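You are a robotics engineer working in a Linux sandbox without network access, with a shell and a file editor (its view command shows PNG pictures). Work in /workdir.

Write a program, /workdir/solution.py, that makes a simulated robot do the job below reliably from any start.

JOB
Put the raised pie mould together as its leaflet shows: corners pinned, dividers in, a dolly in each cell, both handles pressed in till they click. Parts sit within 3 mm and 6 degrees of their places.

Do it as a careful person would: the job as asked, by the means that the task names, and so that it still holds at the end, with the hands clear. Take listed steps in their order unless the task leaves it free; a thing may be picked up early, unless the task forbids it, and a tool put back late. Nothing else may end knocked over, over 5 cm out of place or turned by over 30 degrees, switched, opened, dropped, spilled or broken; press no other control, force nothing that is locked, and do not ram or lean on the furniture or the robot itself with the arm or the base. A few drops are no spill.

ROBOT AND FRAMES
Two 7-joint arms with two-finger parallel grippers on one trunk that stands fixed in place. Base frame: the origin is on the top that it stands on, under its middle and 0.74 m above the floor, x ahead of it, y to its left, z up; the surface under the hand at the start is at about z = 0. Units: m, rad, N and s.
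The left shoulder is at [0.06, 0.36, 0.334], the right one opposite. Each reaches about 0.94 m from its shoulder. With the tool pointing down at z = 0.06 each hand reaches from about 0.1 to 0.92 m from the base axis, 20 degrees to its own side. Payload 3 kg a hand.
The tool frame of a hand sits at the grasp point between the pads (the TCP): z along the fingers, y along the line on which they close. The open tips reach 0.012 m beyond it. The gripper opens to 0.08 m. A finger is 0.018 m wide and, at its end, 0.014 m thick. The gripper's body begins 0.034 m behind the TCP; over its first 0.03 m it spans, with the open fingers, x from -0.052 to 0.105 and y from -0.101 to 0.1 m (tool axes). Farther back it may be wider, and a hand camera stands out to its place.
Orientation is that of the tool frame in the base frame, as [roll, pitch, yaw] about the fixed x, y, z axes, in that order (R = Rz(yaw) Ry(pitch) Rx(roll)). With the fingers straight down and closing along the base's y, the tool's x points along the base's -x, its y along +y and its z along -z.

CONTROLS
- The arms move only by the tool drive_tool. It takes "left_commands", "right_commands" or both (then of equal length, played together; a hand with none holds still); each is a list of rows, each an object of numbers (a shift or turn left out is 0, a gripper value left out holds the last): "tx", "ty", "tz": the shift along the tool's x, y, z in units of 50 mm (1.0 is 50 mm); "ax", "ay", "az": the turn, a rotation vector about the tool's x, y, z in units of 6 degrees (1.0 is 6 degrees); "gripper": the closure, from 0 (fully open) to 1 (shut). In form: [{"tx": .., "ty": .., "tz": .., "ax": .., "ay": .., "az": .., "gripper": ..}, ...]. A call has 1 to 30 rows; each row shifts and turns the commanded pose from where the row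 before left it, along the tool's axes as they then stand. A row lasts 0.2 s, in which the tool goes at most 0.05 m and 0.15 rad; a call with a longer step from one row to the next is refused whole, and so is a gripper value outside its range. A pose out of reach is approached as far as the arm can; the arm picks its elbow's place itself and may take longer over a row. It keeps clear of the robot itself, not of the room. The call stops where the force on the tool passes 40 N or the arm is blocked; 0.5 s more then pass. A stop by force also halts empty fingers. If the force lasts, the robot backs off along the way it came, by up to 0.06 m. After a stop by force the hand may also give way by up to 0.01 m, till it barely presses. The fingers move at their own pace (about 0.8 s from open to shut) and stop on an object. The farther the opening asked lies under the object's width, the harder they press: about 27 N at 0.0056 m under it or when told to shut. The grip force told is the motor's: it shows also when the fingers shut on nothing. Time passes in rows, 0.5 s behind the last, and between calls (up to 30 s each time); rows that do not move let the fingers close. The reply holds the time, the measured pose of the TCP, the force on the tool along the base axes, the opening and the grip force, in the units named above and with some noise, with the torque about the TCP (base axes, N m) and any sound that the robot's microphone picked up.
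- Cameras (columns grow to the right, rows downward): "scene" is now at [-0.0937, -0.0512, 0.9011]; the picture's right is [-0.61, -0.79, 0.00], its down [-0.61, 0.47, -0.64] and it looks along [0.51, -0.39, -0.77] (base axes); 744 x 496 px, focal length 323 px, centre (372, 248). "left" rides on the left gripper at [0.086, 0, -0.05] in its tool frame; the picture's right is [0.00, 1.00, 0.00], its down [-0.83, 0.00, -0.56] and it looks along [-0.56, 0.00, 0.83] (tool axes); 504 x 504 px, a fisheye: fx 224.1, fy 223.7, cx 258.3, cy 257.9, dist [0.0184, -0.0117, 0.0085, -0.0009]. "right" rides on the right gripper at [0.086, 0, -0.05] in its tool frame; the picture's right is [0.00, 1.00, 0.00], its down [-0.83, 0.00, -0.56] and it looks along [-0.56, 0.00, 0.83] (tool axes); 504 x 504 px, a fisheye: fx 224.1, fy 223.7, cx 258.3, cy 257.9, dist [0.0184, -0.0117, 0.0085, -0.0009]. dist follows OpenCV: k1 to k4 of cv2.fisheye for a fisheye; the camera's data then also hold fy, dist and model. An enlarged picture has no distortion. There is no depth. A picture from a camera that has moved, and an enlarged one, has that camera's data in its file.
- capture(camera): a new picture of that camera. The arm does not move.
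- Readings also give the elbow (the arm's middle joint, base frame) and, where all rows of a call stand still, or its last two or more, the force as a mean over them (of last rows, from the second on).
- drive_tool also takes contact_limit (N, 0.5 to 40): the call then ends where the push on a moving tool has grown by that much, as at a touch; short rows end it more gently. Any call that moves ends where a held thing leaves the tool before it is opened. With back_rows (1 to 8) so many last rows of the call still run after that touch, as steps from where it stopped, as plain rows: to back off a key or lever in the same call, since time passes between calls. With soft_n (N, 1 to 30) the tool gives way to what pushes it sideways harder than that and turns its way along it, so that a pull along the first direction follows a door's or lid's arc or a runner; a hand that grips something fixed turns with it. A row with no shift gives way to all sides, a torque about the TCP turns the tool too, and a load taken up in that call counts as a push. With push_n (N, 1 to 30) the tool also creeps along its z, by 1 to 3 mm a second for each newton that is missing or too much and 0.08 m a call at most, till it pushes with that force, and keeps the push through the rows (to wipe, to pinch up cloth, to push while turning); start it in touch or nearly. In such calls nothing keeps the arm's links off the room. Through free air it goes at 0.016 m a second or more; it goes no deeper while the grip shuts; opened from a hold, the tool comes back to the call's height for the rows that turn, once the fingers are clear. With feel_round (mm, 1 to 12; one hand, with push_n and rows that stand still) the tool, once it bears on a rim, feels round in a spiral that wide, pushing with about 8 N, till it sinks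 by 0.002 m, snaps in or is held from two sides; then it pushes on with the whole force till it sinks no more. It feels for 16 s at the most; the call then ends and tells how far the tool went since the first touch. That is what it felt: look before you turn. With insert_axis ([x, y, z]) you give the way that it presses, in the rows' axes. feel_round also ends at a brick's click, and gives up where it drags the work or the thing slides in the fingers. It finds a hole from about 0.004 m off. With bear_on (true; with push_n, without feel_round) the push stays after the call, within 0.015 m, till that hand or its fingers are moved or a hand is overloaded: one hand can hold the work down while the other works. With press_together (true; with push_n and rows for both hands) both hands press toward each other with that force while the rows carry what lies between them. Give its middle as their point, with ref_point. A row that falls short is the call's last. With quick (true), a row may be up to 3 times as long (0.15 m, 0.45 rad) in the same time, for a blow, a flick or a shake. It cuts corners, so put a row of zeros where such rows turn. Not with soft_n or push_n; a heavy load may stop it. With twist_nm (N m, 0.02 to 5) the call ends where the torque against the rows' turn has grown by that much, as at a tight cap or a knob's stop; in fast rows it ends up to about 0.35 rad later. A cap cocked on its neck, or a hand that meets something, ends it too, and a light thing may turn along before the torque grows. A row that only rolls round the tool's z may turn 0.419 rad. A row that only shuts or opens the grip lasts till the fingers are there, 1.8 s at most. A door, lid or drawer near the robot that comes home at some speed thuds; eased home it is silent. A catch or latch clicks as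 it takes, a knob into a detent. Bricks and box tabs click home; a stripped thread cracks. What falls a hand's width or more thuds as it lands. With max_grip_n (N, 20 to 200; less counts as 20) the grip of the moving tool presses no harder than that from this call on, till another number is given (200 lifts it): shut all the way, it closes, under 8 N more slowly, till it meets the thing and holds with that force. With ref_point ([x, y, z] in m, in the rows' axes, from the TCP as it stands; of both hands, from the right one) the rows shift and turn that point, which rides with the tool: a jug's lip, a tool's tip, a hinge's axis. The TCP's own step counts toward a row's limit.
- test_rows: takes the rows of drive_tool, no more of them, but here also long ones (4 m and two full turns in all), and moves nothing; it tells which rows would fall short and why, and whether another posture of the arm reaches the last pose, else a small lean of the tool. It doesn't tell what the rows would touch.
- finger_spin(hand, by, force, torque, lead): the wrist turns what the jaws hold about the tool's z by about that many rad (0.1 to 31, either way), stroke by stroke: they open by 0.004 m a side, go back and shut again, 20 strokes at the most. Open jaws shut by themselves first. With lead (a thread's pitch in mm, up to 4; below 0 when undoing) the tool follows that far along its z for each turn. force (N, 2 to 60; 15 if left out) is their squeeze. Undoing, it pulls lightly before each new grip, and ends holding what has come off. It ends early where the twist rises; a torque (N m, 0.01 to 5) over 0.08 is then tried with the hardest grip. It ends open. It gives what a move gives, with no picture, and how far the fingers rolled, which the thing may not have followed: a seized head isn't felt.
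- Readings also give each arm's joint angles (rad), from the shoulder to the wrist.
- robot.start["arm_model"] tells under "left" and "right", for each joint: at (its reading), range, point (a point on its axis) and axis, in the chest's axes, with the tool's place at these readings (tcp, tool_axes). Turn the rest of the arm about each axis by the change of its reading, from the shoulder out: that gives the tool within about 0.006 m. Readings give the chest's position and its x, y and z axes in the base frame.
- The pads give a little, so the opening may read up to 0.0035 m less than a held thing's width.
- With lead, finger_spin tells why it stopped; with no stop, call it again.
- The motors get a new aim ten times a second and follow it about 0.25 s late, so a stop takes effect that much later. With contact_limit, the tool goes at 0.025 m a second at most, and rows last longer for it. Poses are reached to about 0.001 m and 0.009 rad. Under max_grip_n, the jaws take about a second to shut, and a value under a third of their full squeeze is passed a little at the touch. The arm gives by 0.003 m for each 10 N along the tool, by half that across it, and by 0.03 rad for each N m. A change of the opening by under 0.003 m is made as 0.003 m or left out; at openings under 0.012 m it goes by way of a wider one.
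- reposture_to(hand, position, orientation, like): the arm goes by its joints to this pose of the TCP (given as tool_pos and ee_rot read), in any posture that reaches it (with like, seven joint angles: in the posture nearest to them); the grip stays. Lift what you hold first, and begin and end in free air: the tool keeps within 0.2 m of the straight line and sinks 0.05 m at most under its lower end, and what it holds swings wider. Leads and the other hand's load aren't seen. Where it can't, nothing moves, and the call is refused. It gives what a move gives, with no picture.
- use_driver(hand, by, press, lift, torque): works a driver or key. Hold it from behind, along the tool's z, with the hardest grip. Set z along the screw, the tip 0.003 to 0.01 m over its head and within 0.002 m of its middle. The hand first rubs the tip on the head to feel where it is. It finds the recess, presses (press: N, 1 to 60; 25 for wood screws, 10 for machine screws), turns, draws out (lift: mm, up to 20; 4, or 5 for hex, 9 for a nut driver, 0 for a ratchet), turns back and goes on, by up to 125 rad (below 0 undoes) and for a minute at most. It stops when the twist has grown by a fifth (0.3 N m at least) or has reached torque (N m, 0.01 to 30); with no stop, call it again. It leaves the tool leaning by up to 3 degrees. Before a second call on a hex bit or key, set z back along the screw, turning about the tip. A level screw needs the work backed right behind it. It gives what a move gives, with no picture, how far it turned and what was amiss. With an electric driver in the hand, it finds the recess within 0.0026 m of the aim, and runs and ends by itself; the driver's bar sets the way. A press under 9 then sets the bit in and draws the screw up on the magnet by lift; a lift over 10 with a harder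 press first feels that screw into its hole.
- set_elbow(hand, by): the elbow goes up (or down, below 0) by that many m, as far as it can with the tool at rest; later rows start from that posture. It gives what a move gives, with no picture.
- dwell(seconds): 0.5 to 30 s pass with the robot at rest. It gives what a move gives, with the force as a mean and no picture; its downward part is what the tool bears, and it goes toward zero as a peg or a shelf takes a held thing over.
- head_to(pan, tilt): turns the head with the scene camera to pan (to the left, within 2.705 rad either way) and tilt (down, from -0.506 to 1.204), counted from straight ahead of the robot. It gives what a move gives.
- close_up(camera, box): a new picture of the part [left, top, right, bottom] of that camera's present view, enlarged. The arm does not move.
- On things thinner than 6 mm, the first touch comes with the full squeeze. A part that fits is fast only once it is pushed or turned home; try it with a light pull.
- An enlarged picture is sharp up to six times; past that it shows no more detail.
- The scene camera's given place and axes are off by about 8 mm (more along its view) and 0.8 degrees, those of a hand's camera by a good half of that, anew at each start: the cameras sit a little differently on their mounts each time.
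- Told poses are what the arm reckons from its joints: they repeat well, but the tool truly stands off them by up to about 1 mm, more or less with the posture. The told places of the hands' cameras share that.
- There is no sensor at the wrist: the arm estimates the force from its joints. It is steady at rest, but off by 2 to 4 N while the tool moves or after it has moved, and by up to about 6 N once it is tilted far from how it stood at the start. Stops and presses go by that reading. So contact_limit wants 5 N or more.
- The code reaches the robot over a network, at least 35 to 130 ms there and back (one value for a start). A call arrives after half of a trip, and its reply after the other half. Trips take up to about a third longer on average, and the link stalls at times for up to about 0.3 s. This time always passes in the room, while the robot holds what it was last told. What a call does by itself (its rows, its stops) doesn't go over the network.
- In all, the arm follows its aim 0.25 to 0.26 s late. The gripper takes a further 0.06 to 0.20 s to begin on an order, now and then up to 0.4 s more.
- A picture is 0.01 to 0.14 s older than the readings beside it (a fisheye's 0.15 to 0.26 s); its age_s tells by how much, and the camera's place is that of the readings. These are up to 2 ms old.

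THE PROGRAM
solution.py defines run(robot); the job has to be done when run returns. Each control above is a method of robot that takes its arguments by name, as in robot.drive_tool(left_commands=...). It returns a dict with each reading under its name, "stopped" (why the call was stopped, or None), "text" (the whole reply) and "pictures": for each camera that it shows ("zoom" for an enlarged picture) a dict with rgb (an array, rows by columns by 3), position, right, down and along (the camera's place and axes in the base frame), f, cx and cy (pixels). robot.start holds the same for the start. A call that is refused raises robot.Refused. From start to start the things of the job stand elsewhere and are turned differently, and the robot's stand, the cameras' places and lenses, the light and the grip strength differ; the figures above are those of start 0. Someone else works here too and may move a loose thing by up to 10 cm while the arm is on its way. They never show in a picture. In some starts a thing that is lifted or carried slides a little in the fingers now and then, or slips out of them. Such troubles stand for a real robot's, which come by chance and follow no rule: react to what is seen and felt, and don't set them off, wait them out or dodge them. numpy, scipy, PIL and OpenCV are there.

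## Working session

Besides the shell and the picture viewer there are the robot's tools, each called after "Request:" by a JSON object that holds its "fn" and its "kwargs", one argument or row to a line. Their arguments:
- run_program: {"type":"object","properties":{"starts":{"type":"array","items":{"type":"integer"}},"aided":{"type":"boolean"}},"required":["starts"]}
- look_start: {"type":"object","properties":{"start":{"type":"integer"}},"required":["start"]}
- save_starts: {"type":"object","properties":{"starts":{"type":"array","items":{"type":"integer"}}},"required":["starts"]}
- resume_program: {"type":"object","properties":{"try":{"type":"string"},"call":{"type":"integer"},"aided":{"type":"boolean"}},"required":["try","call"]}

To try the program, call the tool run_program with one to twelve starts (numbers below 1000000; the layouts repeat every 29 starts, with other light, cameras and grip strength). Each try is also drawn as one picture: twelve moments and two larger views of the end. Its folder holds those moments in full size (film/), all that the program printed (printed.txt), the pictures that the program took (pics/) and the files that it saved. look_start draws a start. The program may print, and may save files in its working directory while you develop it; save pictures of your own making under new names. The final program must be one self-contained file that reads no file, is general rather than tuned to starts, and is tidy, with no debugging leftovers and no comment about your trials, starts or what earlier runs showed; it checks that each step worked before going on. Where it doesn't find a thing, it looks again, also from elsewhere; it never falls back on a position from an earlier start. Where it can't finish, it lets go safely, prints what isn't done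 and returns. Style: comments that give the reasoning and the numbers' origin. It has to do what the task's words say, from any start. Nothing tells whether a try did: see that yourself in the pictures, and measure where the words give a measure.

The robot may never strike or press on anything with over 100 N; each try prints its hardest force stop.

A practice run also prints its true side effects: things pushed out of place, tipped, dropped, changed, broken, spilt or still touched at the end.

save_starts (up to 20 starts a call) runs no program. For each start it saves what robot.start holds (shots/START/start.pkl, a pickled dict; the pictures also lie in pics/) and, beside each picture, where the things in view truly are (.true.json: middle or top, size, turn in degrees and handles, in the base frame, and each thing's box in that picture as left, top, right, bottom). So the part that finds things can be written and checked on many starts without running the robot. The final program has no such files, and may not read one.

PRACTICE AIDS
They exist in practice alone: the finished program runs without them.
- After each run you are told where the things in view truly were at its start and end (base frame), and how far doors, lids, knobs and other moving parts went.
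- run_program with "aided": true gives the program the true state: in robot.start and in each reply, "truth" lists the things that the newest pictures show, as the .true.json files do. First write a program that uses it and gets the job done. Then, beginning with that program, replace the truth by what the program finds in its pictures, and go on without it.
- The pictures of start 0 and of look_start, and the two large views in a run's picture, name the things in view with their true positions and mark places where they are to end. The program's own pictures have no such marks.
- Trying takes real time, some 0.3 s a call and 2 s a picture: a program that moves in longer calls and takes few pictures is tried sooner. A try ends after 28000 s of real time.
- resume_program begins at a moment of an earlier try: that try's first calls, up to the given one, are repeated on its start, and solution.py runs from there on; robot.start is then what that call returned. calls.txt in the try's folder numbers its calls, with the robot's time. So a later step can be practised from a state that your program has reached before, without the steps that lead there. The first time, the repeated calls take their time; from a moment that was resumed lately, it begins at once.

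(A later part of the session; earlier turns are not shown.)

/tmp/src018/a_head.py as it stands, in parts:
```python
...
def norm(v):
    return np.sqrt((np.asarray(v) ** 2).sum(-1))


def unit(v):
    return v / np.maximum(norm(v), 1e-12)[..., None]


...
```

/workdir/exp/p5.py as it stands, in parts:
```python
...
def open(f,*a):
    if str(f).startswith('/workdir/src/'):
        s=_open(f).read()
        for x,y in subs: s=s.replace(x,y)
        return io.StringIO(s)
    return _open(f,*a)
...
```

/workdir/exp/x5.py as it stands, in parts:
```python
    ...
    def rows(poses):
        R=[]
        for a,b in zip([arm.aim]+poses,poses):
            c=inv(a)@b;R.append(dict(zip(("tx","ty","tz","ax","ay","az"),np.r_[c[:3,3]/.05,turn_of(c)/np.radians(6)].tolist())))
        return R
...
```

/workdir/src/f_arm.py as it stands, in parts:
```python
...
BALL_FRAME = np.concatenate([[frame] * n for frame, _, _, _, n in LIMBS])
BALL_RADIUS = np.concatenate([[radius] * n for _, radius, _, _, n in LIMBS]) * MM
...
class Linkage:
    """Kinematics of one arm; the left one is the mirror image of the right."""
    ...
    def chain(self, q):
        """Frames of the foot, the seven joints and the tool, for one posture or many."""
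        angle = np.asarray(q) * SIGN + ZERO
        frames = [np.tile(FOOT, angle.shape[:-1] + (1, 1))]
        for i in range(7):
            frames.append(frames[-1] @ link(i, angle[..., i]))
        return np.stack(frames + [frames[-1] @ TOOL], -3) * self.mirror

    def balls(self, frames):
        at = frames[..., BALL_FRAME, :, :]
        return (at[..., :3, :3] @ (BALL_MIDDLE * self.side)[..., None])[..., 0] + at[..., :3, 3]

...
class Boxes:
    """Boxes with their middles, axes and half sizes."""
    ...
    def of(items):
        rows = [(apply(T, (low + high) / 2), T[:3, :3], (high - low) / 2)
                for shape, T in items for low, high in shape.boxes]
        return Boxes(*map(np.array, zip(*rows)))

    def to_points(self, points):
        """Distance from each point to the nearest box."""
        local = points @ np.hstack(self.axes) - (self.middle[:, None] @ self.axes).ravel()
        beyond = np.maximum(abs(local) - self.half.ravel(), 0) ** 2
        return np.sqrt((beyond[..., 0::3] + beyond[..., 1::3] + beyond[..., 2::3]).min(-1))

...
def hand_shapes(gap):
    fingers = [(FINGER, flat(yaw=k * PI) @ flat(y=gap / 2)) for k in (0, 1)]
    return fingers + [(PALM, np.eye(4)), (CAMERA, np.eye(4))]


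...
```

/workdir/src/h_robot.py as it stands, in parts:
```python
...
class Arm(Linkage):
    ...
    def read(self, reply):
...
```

View /workdir/view/a.png

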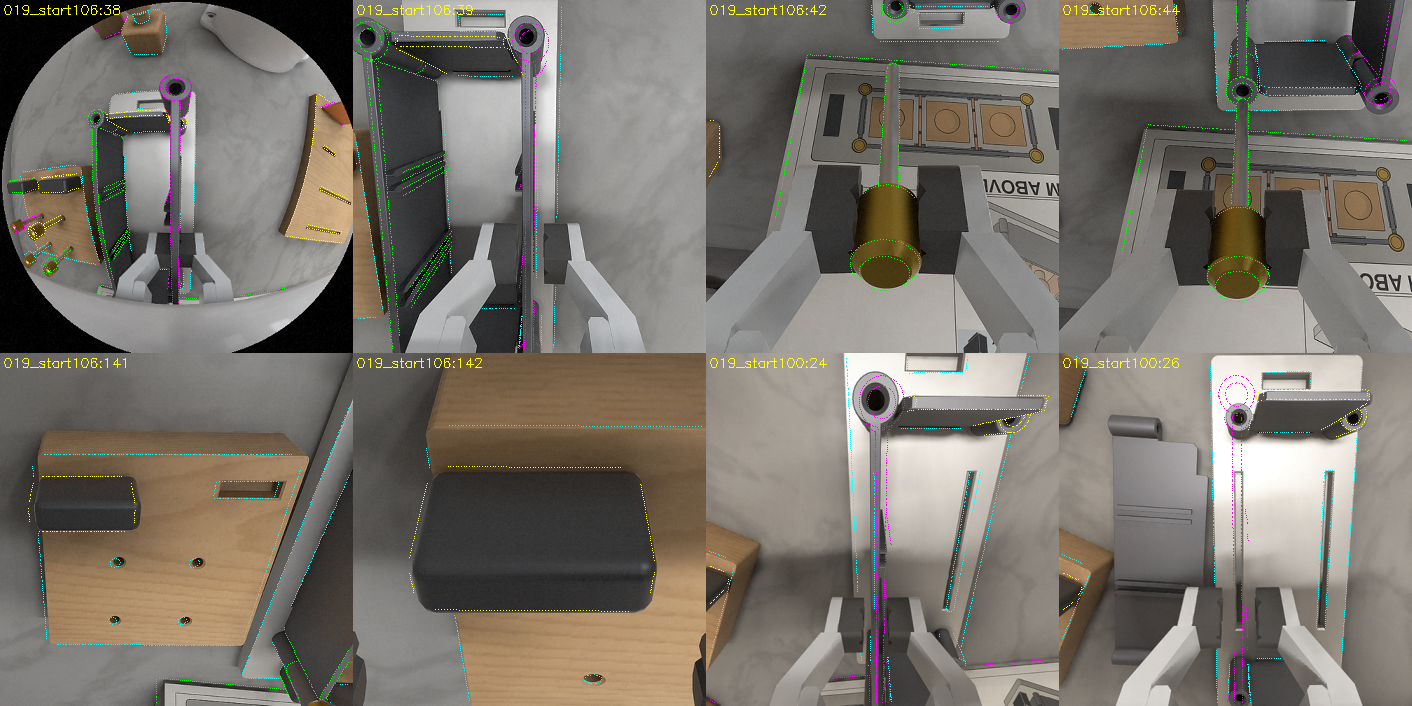

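```bash
cd /workdir && cat > exp/r1.py <<'EOF'
exec(open('/workdir/tools/dev.py').read())
L=Linkage('right');rows=[]
for f in sorted(glob.glob('/workdir/runs/01[689]_*/log.txt')):
    for l in open(f):
        if ' refused' in l:
            a,b=(np.array(x.split(),float) for x in re.findall(r'\[([^\]]*)\]',l)[1:3])
            Q=np.linspace(a,b,40);F=L.chain(Q);P=F[:,8,:3,3];d=unit(P[-1]-P[0]);t=np.clip((P-P[0])@d,0,norm(P[-1]-P[0]))
            B=L.balls(F);loc=(B-F[:,8,None,:3,3])@F[:,8,:3,:3]
            body=(Boxes.of(hand_shapes(0)[2:]).to_points(loc[:,:-9])-BALL_RADIUS[:-9]);W=(norm(B[:,-12:,None]-B[:,None,BALL_FRAME<=2])-BALL_RADIUS[-12:,None]-BALL_RADIUS[BALL_FRAME<=2]).min()
            rows.append((norm(P-P[0]-t[:,None]*d).max(),min(P[0,2],P[-1,2])-P[:,2].min(),abs(a-b).max(),body.min(),body.min(0).argmin(),W,f[14:27],a.round(1),b.round(1)))
        if 'off posture' in l:
            d=np.array(re.findall(r'\[([^\]]*)\]',l)[1].split(),float)
            if abs(d[[1,3,4,5,6]]).max()>.1: print(f[14:27],l.strip())
print(len(rows),sum(r[0]>.19 or r[1]>.045 for r in rows))
un=[r for r in rows if not(r[0]>.19 or r[1]>.045)]
for r in sorted(un,key=lambda r:r[2])[:14]: print('dev %.2f sink %.3f dq %.1f body %.3f b%d wrist %.3f'%r[:6],*r[6:])
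print(np.percentile([r[1] for r in un],[0,25,50,75,100]))
EOF
python3 exp/r1.py | sed 's/  */ /g'
```

```text
016_start40/l [112] off posture [-0.055 -0.012 0.105 0.029 -0.138 0.01 0.185]
016_start42/l [98] off posture [ 0.682 -0.594 0.129 0.063 -0.486 -0.306 0.605]
016_start48/l [19] off posture [ 0.021 -0.047 -0.006 0.035 -0.113 0.045 0.144]
016_start48/l [19] off posture [ 0.034 0.04 0.015 0.034 -0.172 -0.021 0.203]
016_start48/l [24] off posture [ 0.007 -0.023 -0.053 0.04 0.203 -0.004 -0.236]
016_start48/l [24] off posture [ 0.035 -0.092 -0.123 0.021 0.226 -0.022 -0.282]
016_start48/l [35] off posture [-0.032 -0.004 -0.001 0.016 0.151 -0. -0.163]
016_start48/l [49] off posture [ 0.703 0.339 -0.472 0.036 -1.387 -0.117 0.978]
016_start49/l [45] off posture [-0.313 -0.36 0.233 -0.133 0.675 0.391 -0.567]
016_start49/l [123] off posture [-0.047 -0.052 0.071 0.023 -0.141 -0.032 0.152]
016_start49/l [123] off posture [-0.038 -0.034 0.063 0.019 -0.105 -0.014 0.123]
016_start49/l [126] off posture [ 0.033 -0.001 -0.012 0.031 -0.142 0.006 0.164]
016_start53/l [126] off posture [-0.015 -0.02 0.045 0.02 -0.118 0.014 0.161]
016_start81/l [106] off posture [ 0.011 -0.009 0.008 0.029 -0.15 0.012 0.168]
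018_start101/ [94] off posture [-0.015 0.014 0.067 0.028 -0.16 0.001 0.209]
018_start107/ [20] off posture [ 0.059 0.016 -0.002 0.017 -0.151 -0.012 0.166]
018_start107/ [38] off posture [-0.23 -0.345 0.213 -0.094 0.487 0.354 -0.379]
018_start107/ [41] off posture [ 0.024 -0.019 0.099 0.078 -0.429 0.018 0.549]
018_start108/ [101] off posture [ 0.061 -0.008 -0.084 0.023 0.108 0.014 -0.137]
018_start108/ [103] off posture [-0.084 -0.015 0.031 0.02 0.147 -0.007 -0.187]
018_start108/ [107] off posture [-0. -0.007 -0.043 0.024 0.128 0.008 -0.174]
018_start108/ [107] off posture [-0.054 -0.013 0.007 0.03 0.134 0.008 -0.181]
018_start108/ [107] off posture [-0.148 -0.029 0.022 0.046 0.211 0.011 -0.319]
018_start108/ [113] off posture [-0.047 0. -0.004 0.022 0.111 -0.002 -0.152]
018_start108/ [113] off posture [-0.085 -0.008 0.032 0.031 0.149 0.002 -0.194]
018_start108/ [113] off posture [-0.092 -0.005 0.052 0.023 0.107 -0. -0.15 ]
018_start108/ [113] off posture [-0.116 -0.064 -0.069 0.061 0.24 0.004 -0.344]
018_start108/ [115] off posture [-0.067 0.01 0.06 -0.037 -0.114 -0.029 0.134]
018_start108/ [119] off posture [-0.059 -0.004 0.023 0.02 0.091 0.001 -0.127]
018_start108/ [119] off posture [ 0.008 -0.003 -0.04 0.018 0.085 0.003 -0.121]
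018_start108/ [119] off posture [ 0.036 -0.007 -0.083 0.026 0.124 0.004 -0.169]
018_start108/ [119] off posture [ 0.028 -0.026 -0.169 0.046 0.234 0.004 -0.336]
018_start108/ [121] off posture [-0.001 0.01 0.037 -0.022 -0.089 -0.006 0.125]
018_start108/ [125] off posture [ 0.063 -0.01 -0.099 0.022 0.087 0.009 -0.126]
018_start108/ [125] off posture [-0.008 -0.014 -0.04 0.032 0.132 0.009 -0.178]
018_start108/ [125] off posture [-0.063 -0.068 -0.141 0.06 0.243 0.028 -0.31 ]
018_start108/ [125] off posture [-0.046 -0.039 -0.065 0.041 0.155 0.014 -0.2 ]
018_start108/ [125] off posture [-0.029 -0.036 -0.073 0.031 0.122 0.009 -0.157]
018_start108/ [125] off posture [-0.039 -0.036 -0.068 0.032 0.13 0.009 -0.168]
018_start108/ [125] off posture [-0.056 -0.067 -0.131 0.064 0.245 0.022 -0.311]
018_start113/ [229] off posture [-0.014 -0.007 0.049 0.027 -0.119 0.006 0.154]
018_start96/l [21] off posture [-0.192 0.009 0.221 -0.032 -0.149 -0.002 0.161]
018_start96/l [64] off posture [-0.251 0.204 0.009 -0.016 0.219 -0.213 0.045]
018_start96/l [94] off posture [-0.155 0.017 0.044 -0.007 -0.116 -0.001 0.229]
018_start96/l [94] off posture [-0.058 0.014 -0.068 -0.007 -0.082 -0.002 0.176]
018_start96/l [94] off posture [-0.06 0.012 -0.056 -0.004 -0.116 -0.008 0.229]
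018_start96/l [94] off posture [-0.064 0.002 0.004 0.007 -0.097 -0.005 0.175]
018_start96/l [94] off posture [-0.133 0.005 0.058 -0.007 -0.053 -0.004 0.113]
019_start108/ [15] off posture [-1.674 0.844 0.025 0.15 0.577 1.449 0.587]
019_start108/ [15] off posture [ 1.107 0.491 0.571 -0.069 -1.088 -0.855 -0.268]
019_start113/ [93] off posture [-0.186 0.013 0.143 -0.033 0.153 0.08 -0.158]
019_start113/ [93] off posture [-0.006 0.01 -0.004 -0.03 0.121 -0.006 -0.127]
299 10
dev 0.00 sink 0.000 dq 0.0 body 0.031 b8 wrist 0.040 016_start48/l [-1.9 -0.4 2.4 2.8 2.4 -0.4 -3.3] [-1.9 -0.4 2.4 2.8 2.5 -0.4 -3.4]
dev 0.00 sink 0.000 dq 0.0 body 0.030 b8 wrist 0.043 016_start48/l [-2. -0.4 2.4 2.8 2.5 -0.4 -3.4] [-2. -0.4 2.4 2.8 2.5 -0.4 -3.4]
dev 0.00 sink 0.000 dq 0.0 body 0.030 b8 wrist 0.044 016_start48/l [-2. -0.4 2.4 2.8 2.5 -0.4 -3.4] [-2. -0.4 2.4 2.8 2.5 -0.4 -3.4]
dev 0.00 sink 0.000 dq 0.0 body 0.029 b5 wrist 0.052 018_start108/ [-0.7 -0. 0. 3. -2.3 -0.1 1.5] [-0.6 -0. 0. 3. -2.3 -0.1 1.6]
dev 0.00 sink 0.000 dq 0.0 body 0.030 b8 wrist 0.044 016_start48/l [-2. -0.4 2.4 2.8 2.5 -0.4 -3.4] [-2. -0.4 2.4 2.8 2.5 -0.4 -3.4]
dev 0.00 sink 0.000 dq 0.0 body 0.030 b8 wrist 0.040 016_start48/l [-1.9 -0.4 2.4 2.8 2.4 -0.4 -3.3] [-2. -0.4 2.4 2.8 2.5 -0.4 -3.4]
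dev 0.00 sink 0.000 dq 0.1 body 0.026 b5 wrist 0.031 018_start96/l [-0. -0. -0.4 3. 2.3 -0.1 -2.1] [ 0. -0. -0.4 3. 2.3 -0. -2.2]
dev 0.00 sink 0.000 dq 0.1 body 0.025 b5 wrist 0.028 018_start96/l [-0. -0. -0.4 3. 2.3 -0.1 -2.1] [ 0. -0. -0.4 3. 2.3 -0.1 -2.2]
dev 0.00 sink 0.000 dq 0.1 body 0.033 b5 wrist 0.089 016_start67/l [-0.6 0.1 0. 2.8 -2.6 -0.3 -2.6] [-0.6 0.1 0.1 2.8 -2.6 -0.3 -2.5]
dev 0.00 sink 0.000 dq 0.1 body 0.028 b5 wrist 0.044 016_start48/l [-2. -0.4 2.4 2.8 2.5 -0.4 -3.4] [-2. -0.4 2.5 2.8 2.5 -0.4 -3.4]
dev 0.00 sink 0.000 dq 0.1 body 0.028 b5 wrist 0.044 016_start48/l [-2. -0.4 2.4 2.8 2.5 -0.4 -3.4] [-2. -0.4 2.5 2.8 2.5 -0.4 -3.4]
dev 0.00 sink 0.000 dq 0.1 body 0.030 b5 wrist 0.092 016_start67/l [-0.5 0.1 -0. 2.8 -2.6 -0.4 -2.5] [-0.6 0.1 0. 2.8 -2.6 -0.4 -2.5]
dev 0.00 sink 0.000 dq 0.1 body 0.027 b5 wrist 0.026 018_start96/l [-0. -0. -0.4 3. 2.3 -0.1 -2.1] [ 0. -0. -0.4 3. 2.3 -0.1 -2.2]
dev 0.00 sink 0.000 dq 0.1 body 0.024 b5 wrist 0.088 016_start48/l [-0.7 0. -0. 2.8 -2.6 -0.4 -2.6] [-0.7 0.1 -0. 2.8 -2.7 -0.4 -2.6]
[0. 0. 0. 0. 0.038]
```

```bash
cd /workdir && ls -la . src tools exp && wc -l src/* && cat src/a_head.py src/b_shape.py src/c_parts.py
```

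```text
.:
total 132
drwxr-xr-x 10 agent agent  4096 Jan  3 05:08 .
drwxr-xr-x 22 root  root   4096 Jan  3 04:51 ..
drwxr-xr-x  2 agent agent  4096 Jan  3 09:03 exp
drwxr-xr-x  2 agent agent  4096 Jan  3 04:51 pics
drwxr-xr-x 41 agent agent  4096 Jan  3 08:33 runs
drwxr-xr-x 31 agent agent  4096 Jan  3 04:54 shots
-rw-r--r--  1 agent agent 87312 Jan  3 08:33 solution.py
drwxr-xr-x  2 agent agent  4096 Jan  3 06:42 src
drwxr-xr-x  3 agent agent  4096 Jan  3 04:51 start0
drwxr-xr-x  2 agent agent  4096 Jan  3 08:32 tools
drwxr-xr-x  2 agent agent  4096 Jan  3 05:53 view

exp:
total 332
drwxr-xr-x  2 agent agent  4096 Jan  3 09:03 .
drwxr-xr-x 10 agent agent  4096 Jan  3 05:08 ..
-rw-r--r--  1 agent agent  2495 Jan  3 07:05 b1.py
-rw-r--r--  1 agent agent  1708 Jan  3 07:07 c1.py
-rw-r--r--  1 agent agent  3084 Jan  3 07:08 c2.py
-rw-r--r--  1 agent agent  1018 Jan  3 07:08 c3.py
-rw-r--r--  1 agent agent   566 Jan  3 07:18 c4.py
-rw-r--r--  1 agent agent  1167 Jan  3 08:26 c5.py
-rw-r--r--  1 agent agent  2940 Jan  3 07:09 d1.py
-rw-r--r--  1 agent agent  1298 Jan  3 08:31 d2.py
-rw-r--r--  1 agent agent   510 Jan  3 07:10 d3.py
-rw-r--r--  1 agent agent  1338 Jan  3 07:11 d4.py
-rw-r--r--  1 agent agent  1919 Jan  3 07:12 d5.py
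-rw-r--r--  1 agent agent  1233 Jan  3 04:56 e1.py
-rw-r--r--  1 agent agent  2509 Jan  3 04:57 e2.py
-rw-r--r--  1 agent agent  3369 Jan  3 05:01 e3.py
-rw-r--r--  1 agent agent  3657 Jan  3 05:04 e4.py
-rw-r--r--  1 agent agent   996 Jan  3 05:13 e5.py
-rw-r--r--  1 agent agent  2117 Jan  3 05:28 e6.py
-rw-r--r--  1 agent agent   868 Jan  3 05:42 e7.py
-rw-r--r--  1 agent agent   833 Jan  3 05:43 e8.py
-rw-r--r--  1 agent agent  1315 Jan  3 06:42 f1.py
-rw-r--r--  1 agent agent  1085 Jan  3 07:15 h1.py
-rw-r--r--  1 agent agent   713 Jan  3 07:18 h2.py
-rw-r--r--  1 agent agent   913 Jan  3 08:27 h3.py
-rw-r--r--  1 agent agent   651 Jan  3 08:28 h4.py
-rw-r--r--  1 agent agent   656 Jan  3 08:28 h5.py
-rw-r--r--  1 agent agent   906 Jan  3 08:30 h6.py
-rw-r--r--  1 agent agent   519 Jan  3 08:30 h7.py
-rw-r--r--  1 agent agent  1129 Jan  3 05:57 h8.py
-rw-r--r--  1 agent agent   636 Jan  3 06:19 h9.py
-rw-r--r--  1 agent agent  1117 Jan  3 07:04 k1.py
-rw-r--r--  1 agent agent   676 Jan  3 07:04 k2.py
-rw-r--r--  1 agent agent  1073 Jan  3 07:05 k3.py
-rw-r--r--  1 agent agent   594 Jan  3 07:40 k4.py
-rw-r--r--  1 agent agent  1908 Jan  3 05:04 kin.py
-rw-r--r--  1 agent agent   443 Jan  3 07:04 l1.py
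-rw-r--r--  1 agent agent  3233 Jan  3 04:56 lib.py
-rw-r--r--  1 agent agent  1445 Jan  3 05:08 m1.py
-rw-r--r--  1 agent agent  1029 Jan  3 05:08 m2.py
-rw-r--r--  1 agent agent  1741 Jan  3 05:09 m3.py
-rw-r--r--  1 agent agent  2341 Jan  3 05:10 m4.py
-rw-r--r--  1 agent agent  2517 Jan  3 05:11 m5.py
-rw-r--r--  1 agent agent  1581 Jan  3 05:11 m6.py
-rw-r--r--  1 agent agent  1551 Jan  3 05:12 m7.py
-rw-r--r--  1 agent agent  1628 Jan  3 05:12 m8.py
-rw-r--r--  1 agent agent  1080 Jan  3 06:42 m9.py
-rw-r--r--  1 agent agent  1140 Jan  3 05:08 mount.pkl
-rw-r--r--  1 agent agent  2906 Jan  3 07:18 mounts2.pkl
-rw-r--r--  1 agent agent   495 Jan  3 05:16 p0.py
-rw-r--r--  1 agent agent  1598 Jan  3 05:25 p1.py
-rw-r--r--  1 agent agent  1983 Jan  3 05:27 p2.py
-rw-r--r--  1 agent agent  1876 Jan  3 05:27 p3.py
-rw-r--r--  1 agent agent  1973 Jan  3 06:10 p4.py
-rw-r--r--  1 agent agent   463 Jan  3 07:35 p5.py
-rw-r--r--  1 agent agent   612 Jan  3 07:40 p6.py
-rw-r--r--  1 agent agent   673 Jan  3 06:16 p7.py
-rw-r--r--  1 agent agent 73532 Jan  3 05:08 pnp.pkl
-rw-r--r--  1 agent agent  1276 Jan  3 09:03 r1.py
-rw-r--r--  1 agent agent  5139 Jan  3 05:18 rooms.pkl
-rw-r--r--  1 agent agent   379 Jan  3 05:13 s0.py
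-rw-r--r--  1 agent agent   220 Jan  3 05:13 s1.py
-rw-r--r--  1 agent agent  1117 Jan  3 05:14 s2.py
-rw-r--r--  1 agent agent   697 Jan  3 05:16 s3.py
-rw-r--r--  1 agent agent  1177 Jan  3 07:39 x5.py

src:
total 112
drwxr-xr-x  2 agent agent  4096 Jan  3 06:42 .
drwxr-xr-x 10 agent agent  4096 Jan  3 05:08 ..
-rw-r--r--  1 agent agent  2433 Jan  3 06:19 a_head.py
-rw-r--r--  1 agent agent  4620 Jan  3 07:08 b_shape.py
-rw-r--r--  1 agent agent  8406 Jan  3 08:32 c_parts.py
-rw-r--r--  1 agent agent  7574 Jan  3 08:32 d_view.py
-rw-r--r--  1 agent agent 12766 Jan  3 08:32 e_scene.py
-rw-r--r--  1 agent agent 10480 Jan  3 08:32 f_arm.py
-rw-r--r--  1 agent agent 14741 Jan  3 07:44 g_plan.py
-rw-r--r--  1 agent agent  5990 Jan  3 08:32 h_robot.py
-rw-r--r--  1 agent agent 19328 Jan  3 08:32 i_job.py

tools:
total 76
drwxr-xr-x  2 agent agent 4096 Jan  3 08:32 .
drwxr-xr-x 10 agent agent 4096 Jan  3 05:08 ..
-rw-r--r--  1 agent agent  539 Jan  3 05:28 build.py
-rw-r--r--  1 agent agent 4181 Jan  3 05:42 dev.py
-rw-r--r--  1 agent agent  967 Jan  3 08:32 devhooks.py
-rw-r--r--  1 agent agent  412 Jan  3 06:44 ed.py
-rw-r--r--  1 agent agent  705 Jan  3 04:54 layouts.py
-rwxr-xr-x  1 agent agent  206 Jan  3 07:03 lg.sh
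-rw-r--r--  1 agent agent 7193 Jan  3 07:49 mock.py
-rw-r--r--  1 agent agent  550 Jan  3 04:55 mont.py
-rw-r--r--  1 agent agent  388 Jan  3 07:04 mv.py
-rw-r--r--  1 agent agent 1436 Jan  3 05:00 ortho.py
-rw-r--r--  1 agent agent 1368 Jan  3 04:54 plot.py
-rw-r--r--  1 agent agent 1721 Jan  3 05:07 rect.py
-rw-r--r--  1 agent agent  740 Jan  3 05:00 shots.py
-rw-r--r--  1 agent agent  579 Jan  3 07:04 st.py
-rw-r--r--  1 agent agent  392 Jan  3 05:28 sv.py
  105 src/a_head.py
  103 src/b_shape.py
  219 src/c_parts.py
  149 src/d_view.py
  252 src/e_scene.py
  195 src/f_arm.py
  304 src/g_plan.py
  119 src/h_robot.py
  421 src/i_job.py
 1867 total
"""Put the raised pie mould together in the order of its leaflet.

The hand camera finds and measures every thing by fitting its drawn edges to the
pictures.  A small planner picks a grasp and an arm posture for each part, because the
kit lies close to the arm's own foot and to a wall.  Lengths are in metres, except in
the drawings of the parts, which are in millimetres.
"""
import collections
import copy
import functools
import itertools
import re

import cv2
import numpy as np
from scipy.linalg import eigvalsh
from scipy.ndimage import gaussian_filter, maximum_filter1d
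from scipy.spatial import ConvexHull
from scipy.spatial.distance import cdist
from scipy.spatial.transform import Rotation

MM = 0.001
PI = np.pi
RNG = np.random.default_rng(0)


class Trouble(Exception):
    """A step did not work; the text says what was seen or felt."""


# ----------------------------------------------------------------------------- poses

def pose(shift=(0, 0, 0), turn=(0, 0, 0)):
    """4 x 4 pose from a shift and a rotation vector."""
    T = np.eye(4)
    T[:3, :3] = cv2.Rodrigues(np.array(turn, float))[0]
    T[:3, 3] = shift
    return T


def flat(x=0.0, y=0.0, z=0.0, yaw=0.0):
    return pose((x, y, z), (0, 0, yaw))


def moved(x):
    return pose(x[:3], x[3:6])


def inv(T):
    out = np.eye(4)
    out[:3, :3] = T[:3, :3].T
    out[:3, 3] = -T[:3, :3].T @ T[:3, 3]
    return out


def apply(T, points):
    return points @ T[:3, :3].T + T[:3, 3]


def raised(T, by):
    return flat(z=by) @ T


def turn_of(T):
    return Rotation.from_matrix(T[:3, :3]).as_rotvec()


def yaw_of(T):
    return np.arctan2(T[1, 0], T[0, 0])


def tilt_of(T):
    return np.arccos(np.clip(T[2, 2], -1, 1))


def upright(T, height=0.0):
    """The pose without its tilt; the point at that height on its axis stays put."""
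    return flat(*(T @ flat(z=height))[:3, 3], yaw_of(T)) @ flat(z=-height)


def on_table(T):
    return flat(*T[:2, 3], 0, yaw_of(T))


def norm(v):
    return np.sqrt((np.asarray(v) ** 2).sum(-1))


def unit(v):
    return v / np.maximum(norm(v), 1e-12)[..., None]


def apart(A, B):
    return norm(A[:3, 3] - B[:3, 3])


def wrap(angle, period=2 * PI):
    return (angle + period / 2) % period - period / 2


def hand_down(yaw, lean=0.0):
    """Tool pointing down with its camera side heading to yaw; lean > 0 lifts the camera."""
    return flat(yaw=yaw) @ pose(turn=(PI, 0, 0)) @ pose(turn=(0, lean, 0))


# ---------------------------------------------------------------------------- shapes

class Shape:
    """A drawing of a thing: edges for the camera, convex solids for hiding and hitting."""

    STEP = 0.6  # mm between edge points; pictures thin them out to a few pixels

    def __init__(self):
        self.points = np.zeros((0, 3))
        self.along = np.zeros((0, 3))
        self.radius = np.zeros(0)  # not 0: the point lies on the axis of a rounded edge
        self.solids = []
        self.boxes = []

    def add(self, points, along, radius=0.0):
        self.points = np.vstack([self.points, points * MM])
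        self.along = np.vstack([self.along, unit(along) + 0 * points])
        self.radius = np.r_[self.radius, np.full(len(points), radius * MM)]

    def line(self, a, b, radius=0.0):
        a, b = np.array(a, float), np.array(b, float)
        n = int(norm(b - a) / self.STEP + 0.43)
        t = (np.arange(1, n - 1) + 0.5) / n
        for r in ((radius, -radius) if radius else (0,)):
            self.add(a + t[:, None] * (b - a), b - a, r)

    def loop(self, corners):
        for a, b in zip(corners, corners[1:] + corners[:1]):
            self.line(a, b)

    def frame(self, x, y, z, half_x, half_y):
        self.loop([(x + i * half_x, y + j * half_y, z)
                   for i, j in ((1, 1), (-1, 1), (-1, -1), (1, -1))])

    def ring(self, x, y, z, r):
        a = np.linspace(0, 2 * PI, int(2 * PI * r / self.STEP), endpoint=False)
        c, s = np.cos(a), np.sin(a)
        self.add(np.c_[x + r * c, y + r * s, z + 0 * a], np.c_[-s, c, 0 * a])

    def solid(self, corners):
        corners = np.array(corners, float) * MM
        self.solids.append(np.unique(ConvexHull(corners).equations.round(7), axis=0))
        self.boxes.append((corners.min(0), corners.max(0)))

    def block(self, xs, ys, zs):
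        self.solid(list(itertools.product(xs, ys, zs)))

    def plate(self, half_outline, thickness):
        """Edges of a plate in the x-z plane, from the right half of its outline."""
        outline = half_outline + [(-x, z) for x, z in half_outline[::-1]]
        for y in (-thickness / 2, thickness / 2):
            self.loop([(x, y, z) for x, z in outline])
        for x, z in outline:
            self.line((x, -thickness / 2, z), (x, thickness / 2, z))

    def slab(self, half_outline, thickness):
        self.solid([(i * x, j * thickness / 2, z)
                    for x, z in half_outline for i in (-1, 1) for j in (-1, 1)])

    def turned(self, x, profile):
        """A convex body of revolution about an upright axis, from its (radius, z) rims."""
        a = np.linspace(0, 2 * PI, 20, endpoint=False)
        for r, z in profile:
            self.ring(x, 0, z, r)
        for (r0, z0), (r1, z1) in zip(profile, profile[1:]):
            if r0 == r1:
                self.line((x, 0, z0), (x, 0, z1), r0)
        self.solid(np.vstack([np.c_[x + r * np.cos(a), r * np.sin(a), z + 0 * a]
                              for r, z in profile]))

    def rounded(self, half_x, half_y, z0, z1, r):
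        """A box whose edges are rounded with radius r: only its outline shows."""
        core = np.array(list(itertools.product((r - half_x, half_x - r),
                                               (r - half_y, half_y - r), (z0 + r, z1 - r))))
        for a, b in itertools.combinations(core, 2):
            if np.count_nonzero(a != b) == 1:
                self.line(a, b, r)
        ball = unit(np.array([d for d in itertools.product((0, 1, 2), repeat=3) if any(d)]))
        self.solid(np.vstack([c + r * ball * np.sign(c - core.mean(0)) for c in core]))

    def bounds(self):
        return np.min(self.boxes, (0, 1)), np.max(self.boxes, (0, 1))

    def corners(self):
        return np.array(list(itertools.product(*zip(*self.bounds()))))

    def hides(self, eye, points, grow):
        """Which lines from the eye to the points (own frame) pass through the solids."""
        hidden = np.zeros(len(points), bool)
        low, high = self.bounds() if self.solids else np.zeros((2, 3))
        beside = norm(np.cross(unit(points - eye), (low + high) / 2 - eye))
        if np.all(beside > norm(high - low) / 2):
            return hidden
        for planes in self.solids:
            start = planes[:, :3] @ eye + planes[:, 3] - grow
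            rate = (points - eye) @ planes[:, :3].T
            t = -start / np.where(abs(rate) < 1e-12, 1e-12, rate)
            enter = np.where(rate <= -1e-12, t, 0).max(1, initial=0)
            leave = np.where(rate > -1e-12, t, 1).min(1, initial=1)
            hidden |= enter < leave
        return hidden



# -------------------------------------------------------------------------- drawings
# Sizes in mm, measured on the kit.  Each origin is the middle of the thing's underside.

def draw_board(half_x, half_y, height):
    s = Shape()
    s.block((-half_x, half_x), (-half_y, half_y), (0, height))
    for k in (-1, 1):  # the corners are rounded, so the lines stop short of them
        s.line((5 - half_x, k * half_y, height), (half_x - 5, k * half_y, height))
        s.line((k * half_x, 5 - half_y, height), (k * half_x, half_y - 5, height))
    return s


def draw_base():
    s = draw_board(135.7, 49.85, 14)
    for k in (-1, 1):
        s.frame(0, k * 32, 14, 61.3, 3.3)
        s.frame(k * 90, 0, 14, 3.3, 19.3)
        s.frame(k * 120, 0, 14, 5.3, 16.3)
        s.ring(k * 90, 32, 14, 4.1)
        s.ring(k * 90, -32, 14, 4.1)
    return s


def draw_rack():
    s = draw_board(100, 110, 18)
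    for k in (-1, 1):
        s.frame(0, 60 + k * 30, 18, 60.5, 2.4)
        s.frame(k * 56, -30, 18, 18.5, 2.4)
        s.frame(k * 56, -90, 18, 30.4, 2.1)
    return s


def draw_block():
    s = draw_board(65, 65, 32)
    for k in (-1, 1):
        s.ring(k * 22.4, -2, 32, 2.9)
        s.ring(k * 22.4, 43, 32, 2.9)
        s.frame(k * 41, -47, 32, 15.5, 4.6)
    return s


def draw_wall(outline, knuckle_x, knuckle_z):
    s = Shape()
    s.plate(outline, 3.9)
    s.slab(outline[:3], 3.9)
    s.slab(outline[3:], 3.9)
    for x in (-knuckle_x, knuckle_x):
        s.turned(x, [(7.25, z) for z in knuckle_z])
        s.ring(x, 0, knuckle_z[1], 4.5)  # the funnel that takes the pin
    return s


def draw_short_wall():
    outline = [(16.5, 0), (18, 1.5), (18, 8), (24.8, 8), (23.75, 64.7), (20.95, 68)]
    return draw_wall(outline, 32, (8, 36.2))


def draw_long_wall():
    s = draw_wall([(58.5, 0), (60, 1.5), (60, 8), (79, 8), (82.2, 11.2), (82.2, 68)],
                  90, (37, 68))
    for x in (-32.7, -25.3, 25.3, 32.7):  # ribs for the dividers, on the -y face only
        s.block((x - 1.7, x + 1.7), (-5, -2), (8, 65))
        for side in (-1.7, 1.7):
            s.line((x + side, -5, 8), (x + side, -5, 63))
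    return s


def draw_divider():
    s = Shape()
    outline = [(27.9, 0), (29.5, 1.6), (29.5, 56), (16, 56), (12.9, 78)]
    s.plate(outline, 2.9)
    s.slab(outline[:3], 2.9)
    s.slab(outline[3:], 2.9)
    return s


def draw_pin():
    s = Shape()
    s.turned(0, [(1.0, 0), (2.5, 2), (2.5, 67)])
    s.turned(0, [(7, 67), (7, 81), (5, 83)])
    return s


def draw_dolly():
    s = Shape()
    s.rounded(22.2, 22.2, 0.6, 51, 4.3)
    s.turned(0, [(8.85, 51), (8.85, 65.7)])
    s.turned(0, [(8.85, 65.7), (13.4, 71), (13.4, 83.7), (8.1, 89.5)])
    return s


def draw_handle():
    s = Shape()
    s.rounded(23.9, 7.9, 8, 38, 3.5)
    tab = [(13.5, 0), (15, 1.5), (15, 8)]
    s.plate(tab, 8)
    s.slab(tab, 8)
    return s


def draw_leaflet():
    """From the middle of its lower edge; the sheet leans back on a wedge."""
    s = Shape()
    s.solid([(x, y, z) for x in (-210, 210) for y, z in ((0, 0), (190, 0), (190, 268), (0, 2))])
    s.line((-210, 0, 2), (210, 0, 2))
    for x in (-210, 210):
        s.line((x, 0, 2), (x, 95, 135))
    return s


def draw_finger():
    """In the tool's frame, with its pad's face at y = 0."""
    s = Shape()
    s.block((-8.9, 8.9), (0, 14.3), (-5.2, 10.3))
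    slant = np.linspace((8.9, 8.15, 15.5, -5.2), (10, 18.1, 26.6, -24), 3)
    for ends in (slant[:2], slant[1:]):
        s.solid([(k * x, y, z) for k in (-1, 1) for x, *ys, z in ends for y in ys])
    s.block((-10, 10), (11, 27), (-40, -25))
    return s


def draw_hand_edges(gap):
    """What the hand's camera sees of the palm and of the fingers at that opening."""
    s = Shape()
    s.line((16.2, -80, -35.15), (16.2, 80, -35.15))
    edges = [((8.5, 1, 9.5), (8.5, 14, 9.5)), ((8.5, 1, -5.7), (8.5, 9.5, -5.7)),
             ((-8.5, 1, -5.9), (-8.5, 8.5, -5.9)), ((8.5, 8.3, -5.7), (-8.5, 8.1, -5.9)),
             ((8.5, 9.4, -5), (8.5, 9.3, 10)), ((8.5, 14.5, -5), (8.5, 14.35, 9)),
             ((8.5, 7.5, -5.2), (10, 18.3, -24)), ((8.5, 15.25, -5.2), (10, 26.2, -24)),
             ((-8.5, 7.15, -5.2), (-9.7, 14.8, -18.4))]
    for ends, side in itertools.product(np.array(edges) + (0, gap / MM / 2, 0), (-1, 1)):
        s.line(*ends * (1, side, 1))
    return s


def draw_palm():
    s = Shape()
    s.slab([(10, -34), (16.2, -35.2), (21, -38), (21, -46)], 208)
    for half, zs in ((25, (-65, -46)), (32, (-118, -65))):
        s.block((-half, half), (-104, 104), zs)
    s.block((-52, -24), (-17, 17), (-83, -45))     # plug
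    s.block((-32, 32), (-92, 92), (-158, -118))    # cable and wrist buttons
    return s


def draw_camera():
    s = Shape()
    s.block((74, 113), (-14, 14), (-86, -49))
    s.block((28, 80), (-7, 7), (-105, -70))        # bracket
    return s


BASE, RACK, BLOCK = draw_base(), draw_rack(), draw_block()
LEAFLET, LEAFLET_SLOPE = draw_leaflet(), np.arctan2(266, 190)
FINGER, PALM, CAMERA = draw_finger(), draw_palm(), draw_camera()


# A way to take a part.  floor: height on the part down to which the fingertips go; the deeper,
# the farther a part can slide before it is lost.  width: between the pads.  heading: of the
# tool's x in degrees, None for any.  shift: along that heading.  slant: of the line on which
# the fingers close; with it, the tips go 4 mm beyond the floor.
Hold = collections.namedtuple("Hold", "floor width heading shift slant cost", defaults=(0,) * 4)


class Kind:
    """A sort of part.

    turns:  in how many turns about the upright it fits its place; None for any
    gates:  heights above its place at which it has to meet a slot, a hole or a groove
    wobble: by how many mrad it may turn in a slot, about its own x, y and z
    places: (x, y, z, yaw in degrees) on the base, from the leaflet's plan
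    sunk:   how deep it stands in its place, so that no finger can hold it below that
    """

    def __init__(self, name, shape, holds, turns, gates, wobble, places, sunk=0):
        self.name, self.shape, self.holds, self.turns = name, shape, holds, turns
        self.gates, self.sunk = np.array(gates) * MM, sunk * MM
        self.play = (1.3, 1.3, 0.7, *wobble)
        self.places = [in_mm(*place) for place in places]


def in_mm(x, y, z, yaw=0):
    return flat(x * MM, y * MM, z * MM, np.radians(yaw))


SHORT = Kind("short wall", draw_short_wall(),
             [Hold(42, 4), Hold(48, 4), Hold(42, 47.3, 90, cost=3)], turns=2, gates=[8],
             wobble=(30, 3, 15), places=[(90, 0, 6, 90), (-90, 0, 6, 90)])
LONG = Kind("long wall", draw_long_wall(),
            [Hold(42, 4), Hold(48, 4), Hold(42, 4, 0, 45), Hold(42, 4, 0, -45)], turns=1,
            gates=[32, 8], wobble=(30, 2, 8), places=[(0, 32, 6, 0), (0, -32, 6, 180)])
PIN = Kind("pin", draw_pin(), [Hold(60, 14, None)], turns=None, gates=[67], wobble=(25, 25, 0),
           places=[(x, y, 7) for x in (90, -90) for y in (32, -32)], sunk=67)
DIVIDER = Kind("divider", draw_divider(),
               [Hold(51, 3), Hold(60, 3), Hold(40, 59, 90, cost=5)], turns=2, gates=[60],
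               wobble=(30, 3, 12), places=[(29, 0, 14, 90), (-29, 0, 14, 90)])
# The knob's two cones face each other at 0.72 rad: held so, the hand fits into a corner.
DOLLY = Kind("dolly", draw_dolly(),
             [Hold(63, 27, None), Hold(71, 27, None),
              Hold(78, 28, None, 0, 0.72), Hold(78, 28, None, 0, -0.72)], turns=4, gates=[78],
             wobble=(3, 3, 30), places=[(0, 0, 14), (59, 0, 14), (-59, 0, 14)])
# Beside the short wall there is room only for fingers that hold a handle by its ends.
HANDLE = Kind("handle", draw_handle(),
              [Hold(12, 48, 90), Hold(17, 48, 90), Hold(22, 48, 90), Hold(24, 48, 90, 4),
               Hold(24, 48, 90, -4), Hold(12, 16), Hold(20, 16)], turns=2, gates=[8],
              wobble=(5, 3, 25), places=[(120, 0, 6, 90), (-120, 0, 6, 90)])
ORDER = (SHORT, LONG, PIN, DIVIDER, DOLLY, HANDLE)

# The slots and holes of the two wooden holders in which the kit stands.
IN_RACK = ([(LONG, in_mm(0, y, 10)) for y in (30, 90)]
           + [(SHORT, in_mm(x, -30, 10)) for x in (-56, 56)]
           + [(DIVIDER, in_mm(x, -90, 9)) for x in (-56, 56)])
IN_BLOCK = ([(PIN, in_mm(x, y, 6)) for x in (-22.4, 22.4) for y in (-2, 43)]
            + [(HANDLE, in_mm(x, -47, 24)) for x in (-41, 41)])

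TABLE = Shape()
TABLE.block((-2000, 2000), (-2000, 2000), (-100, 0))
```

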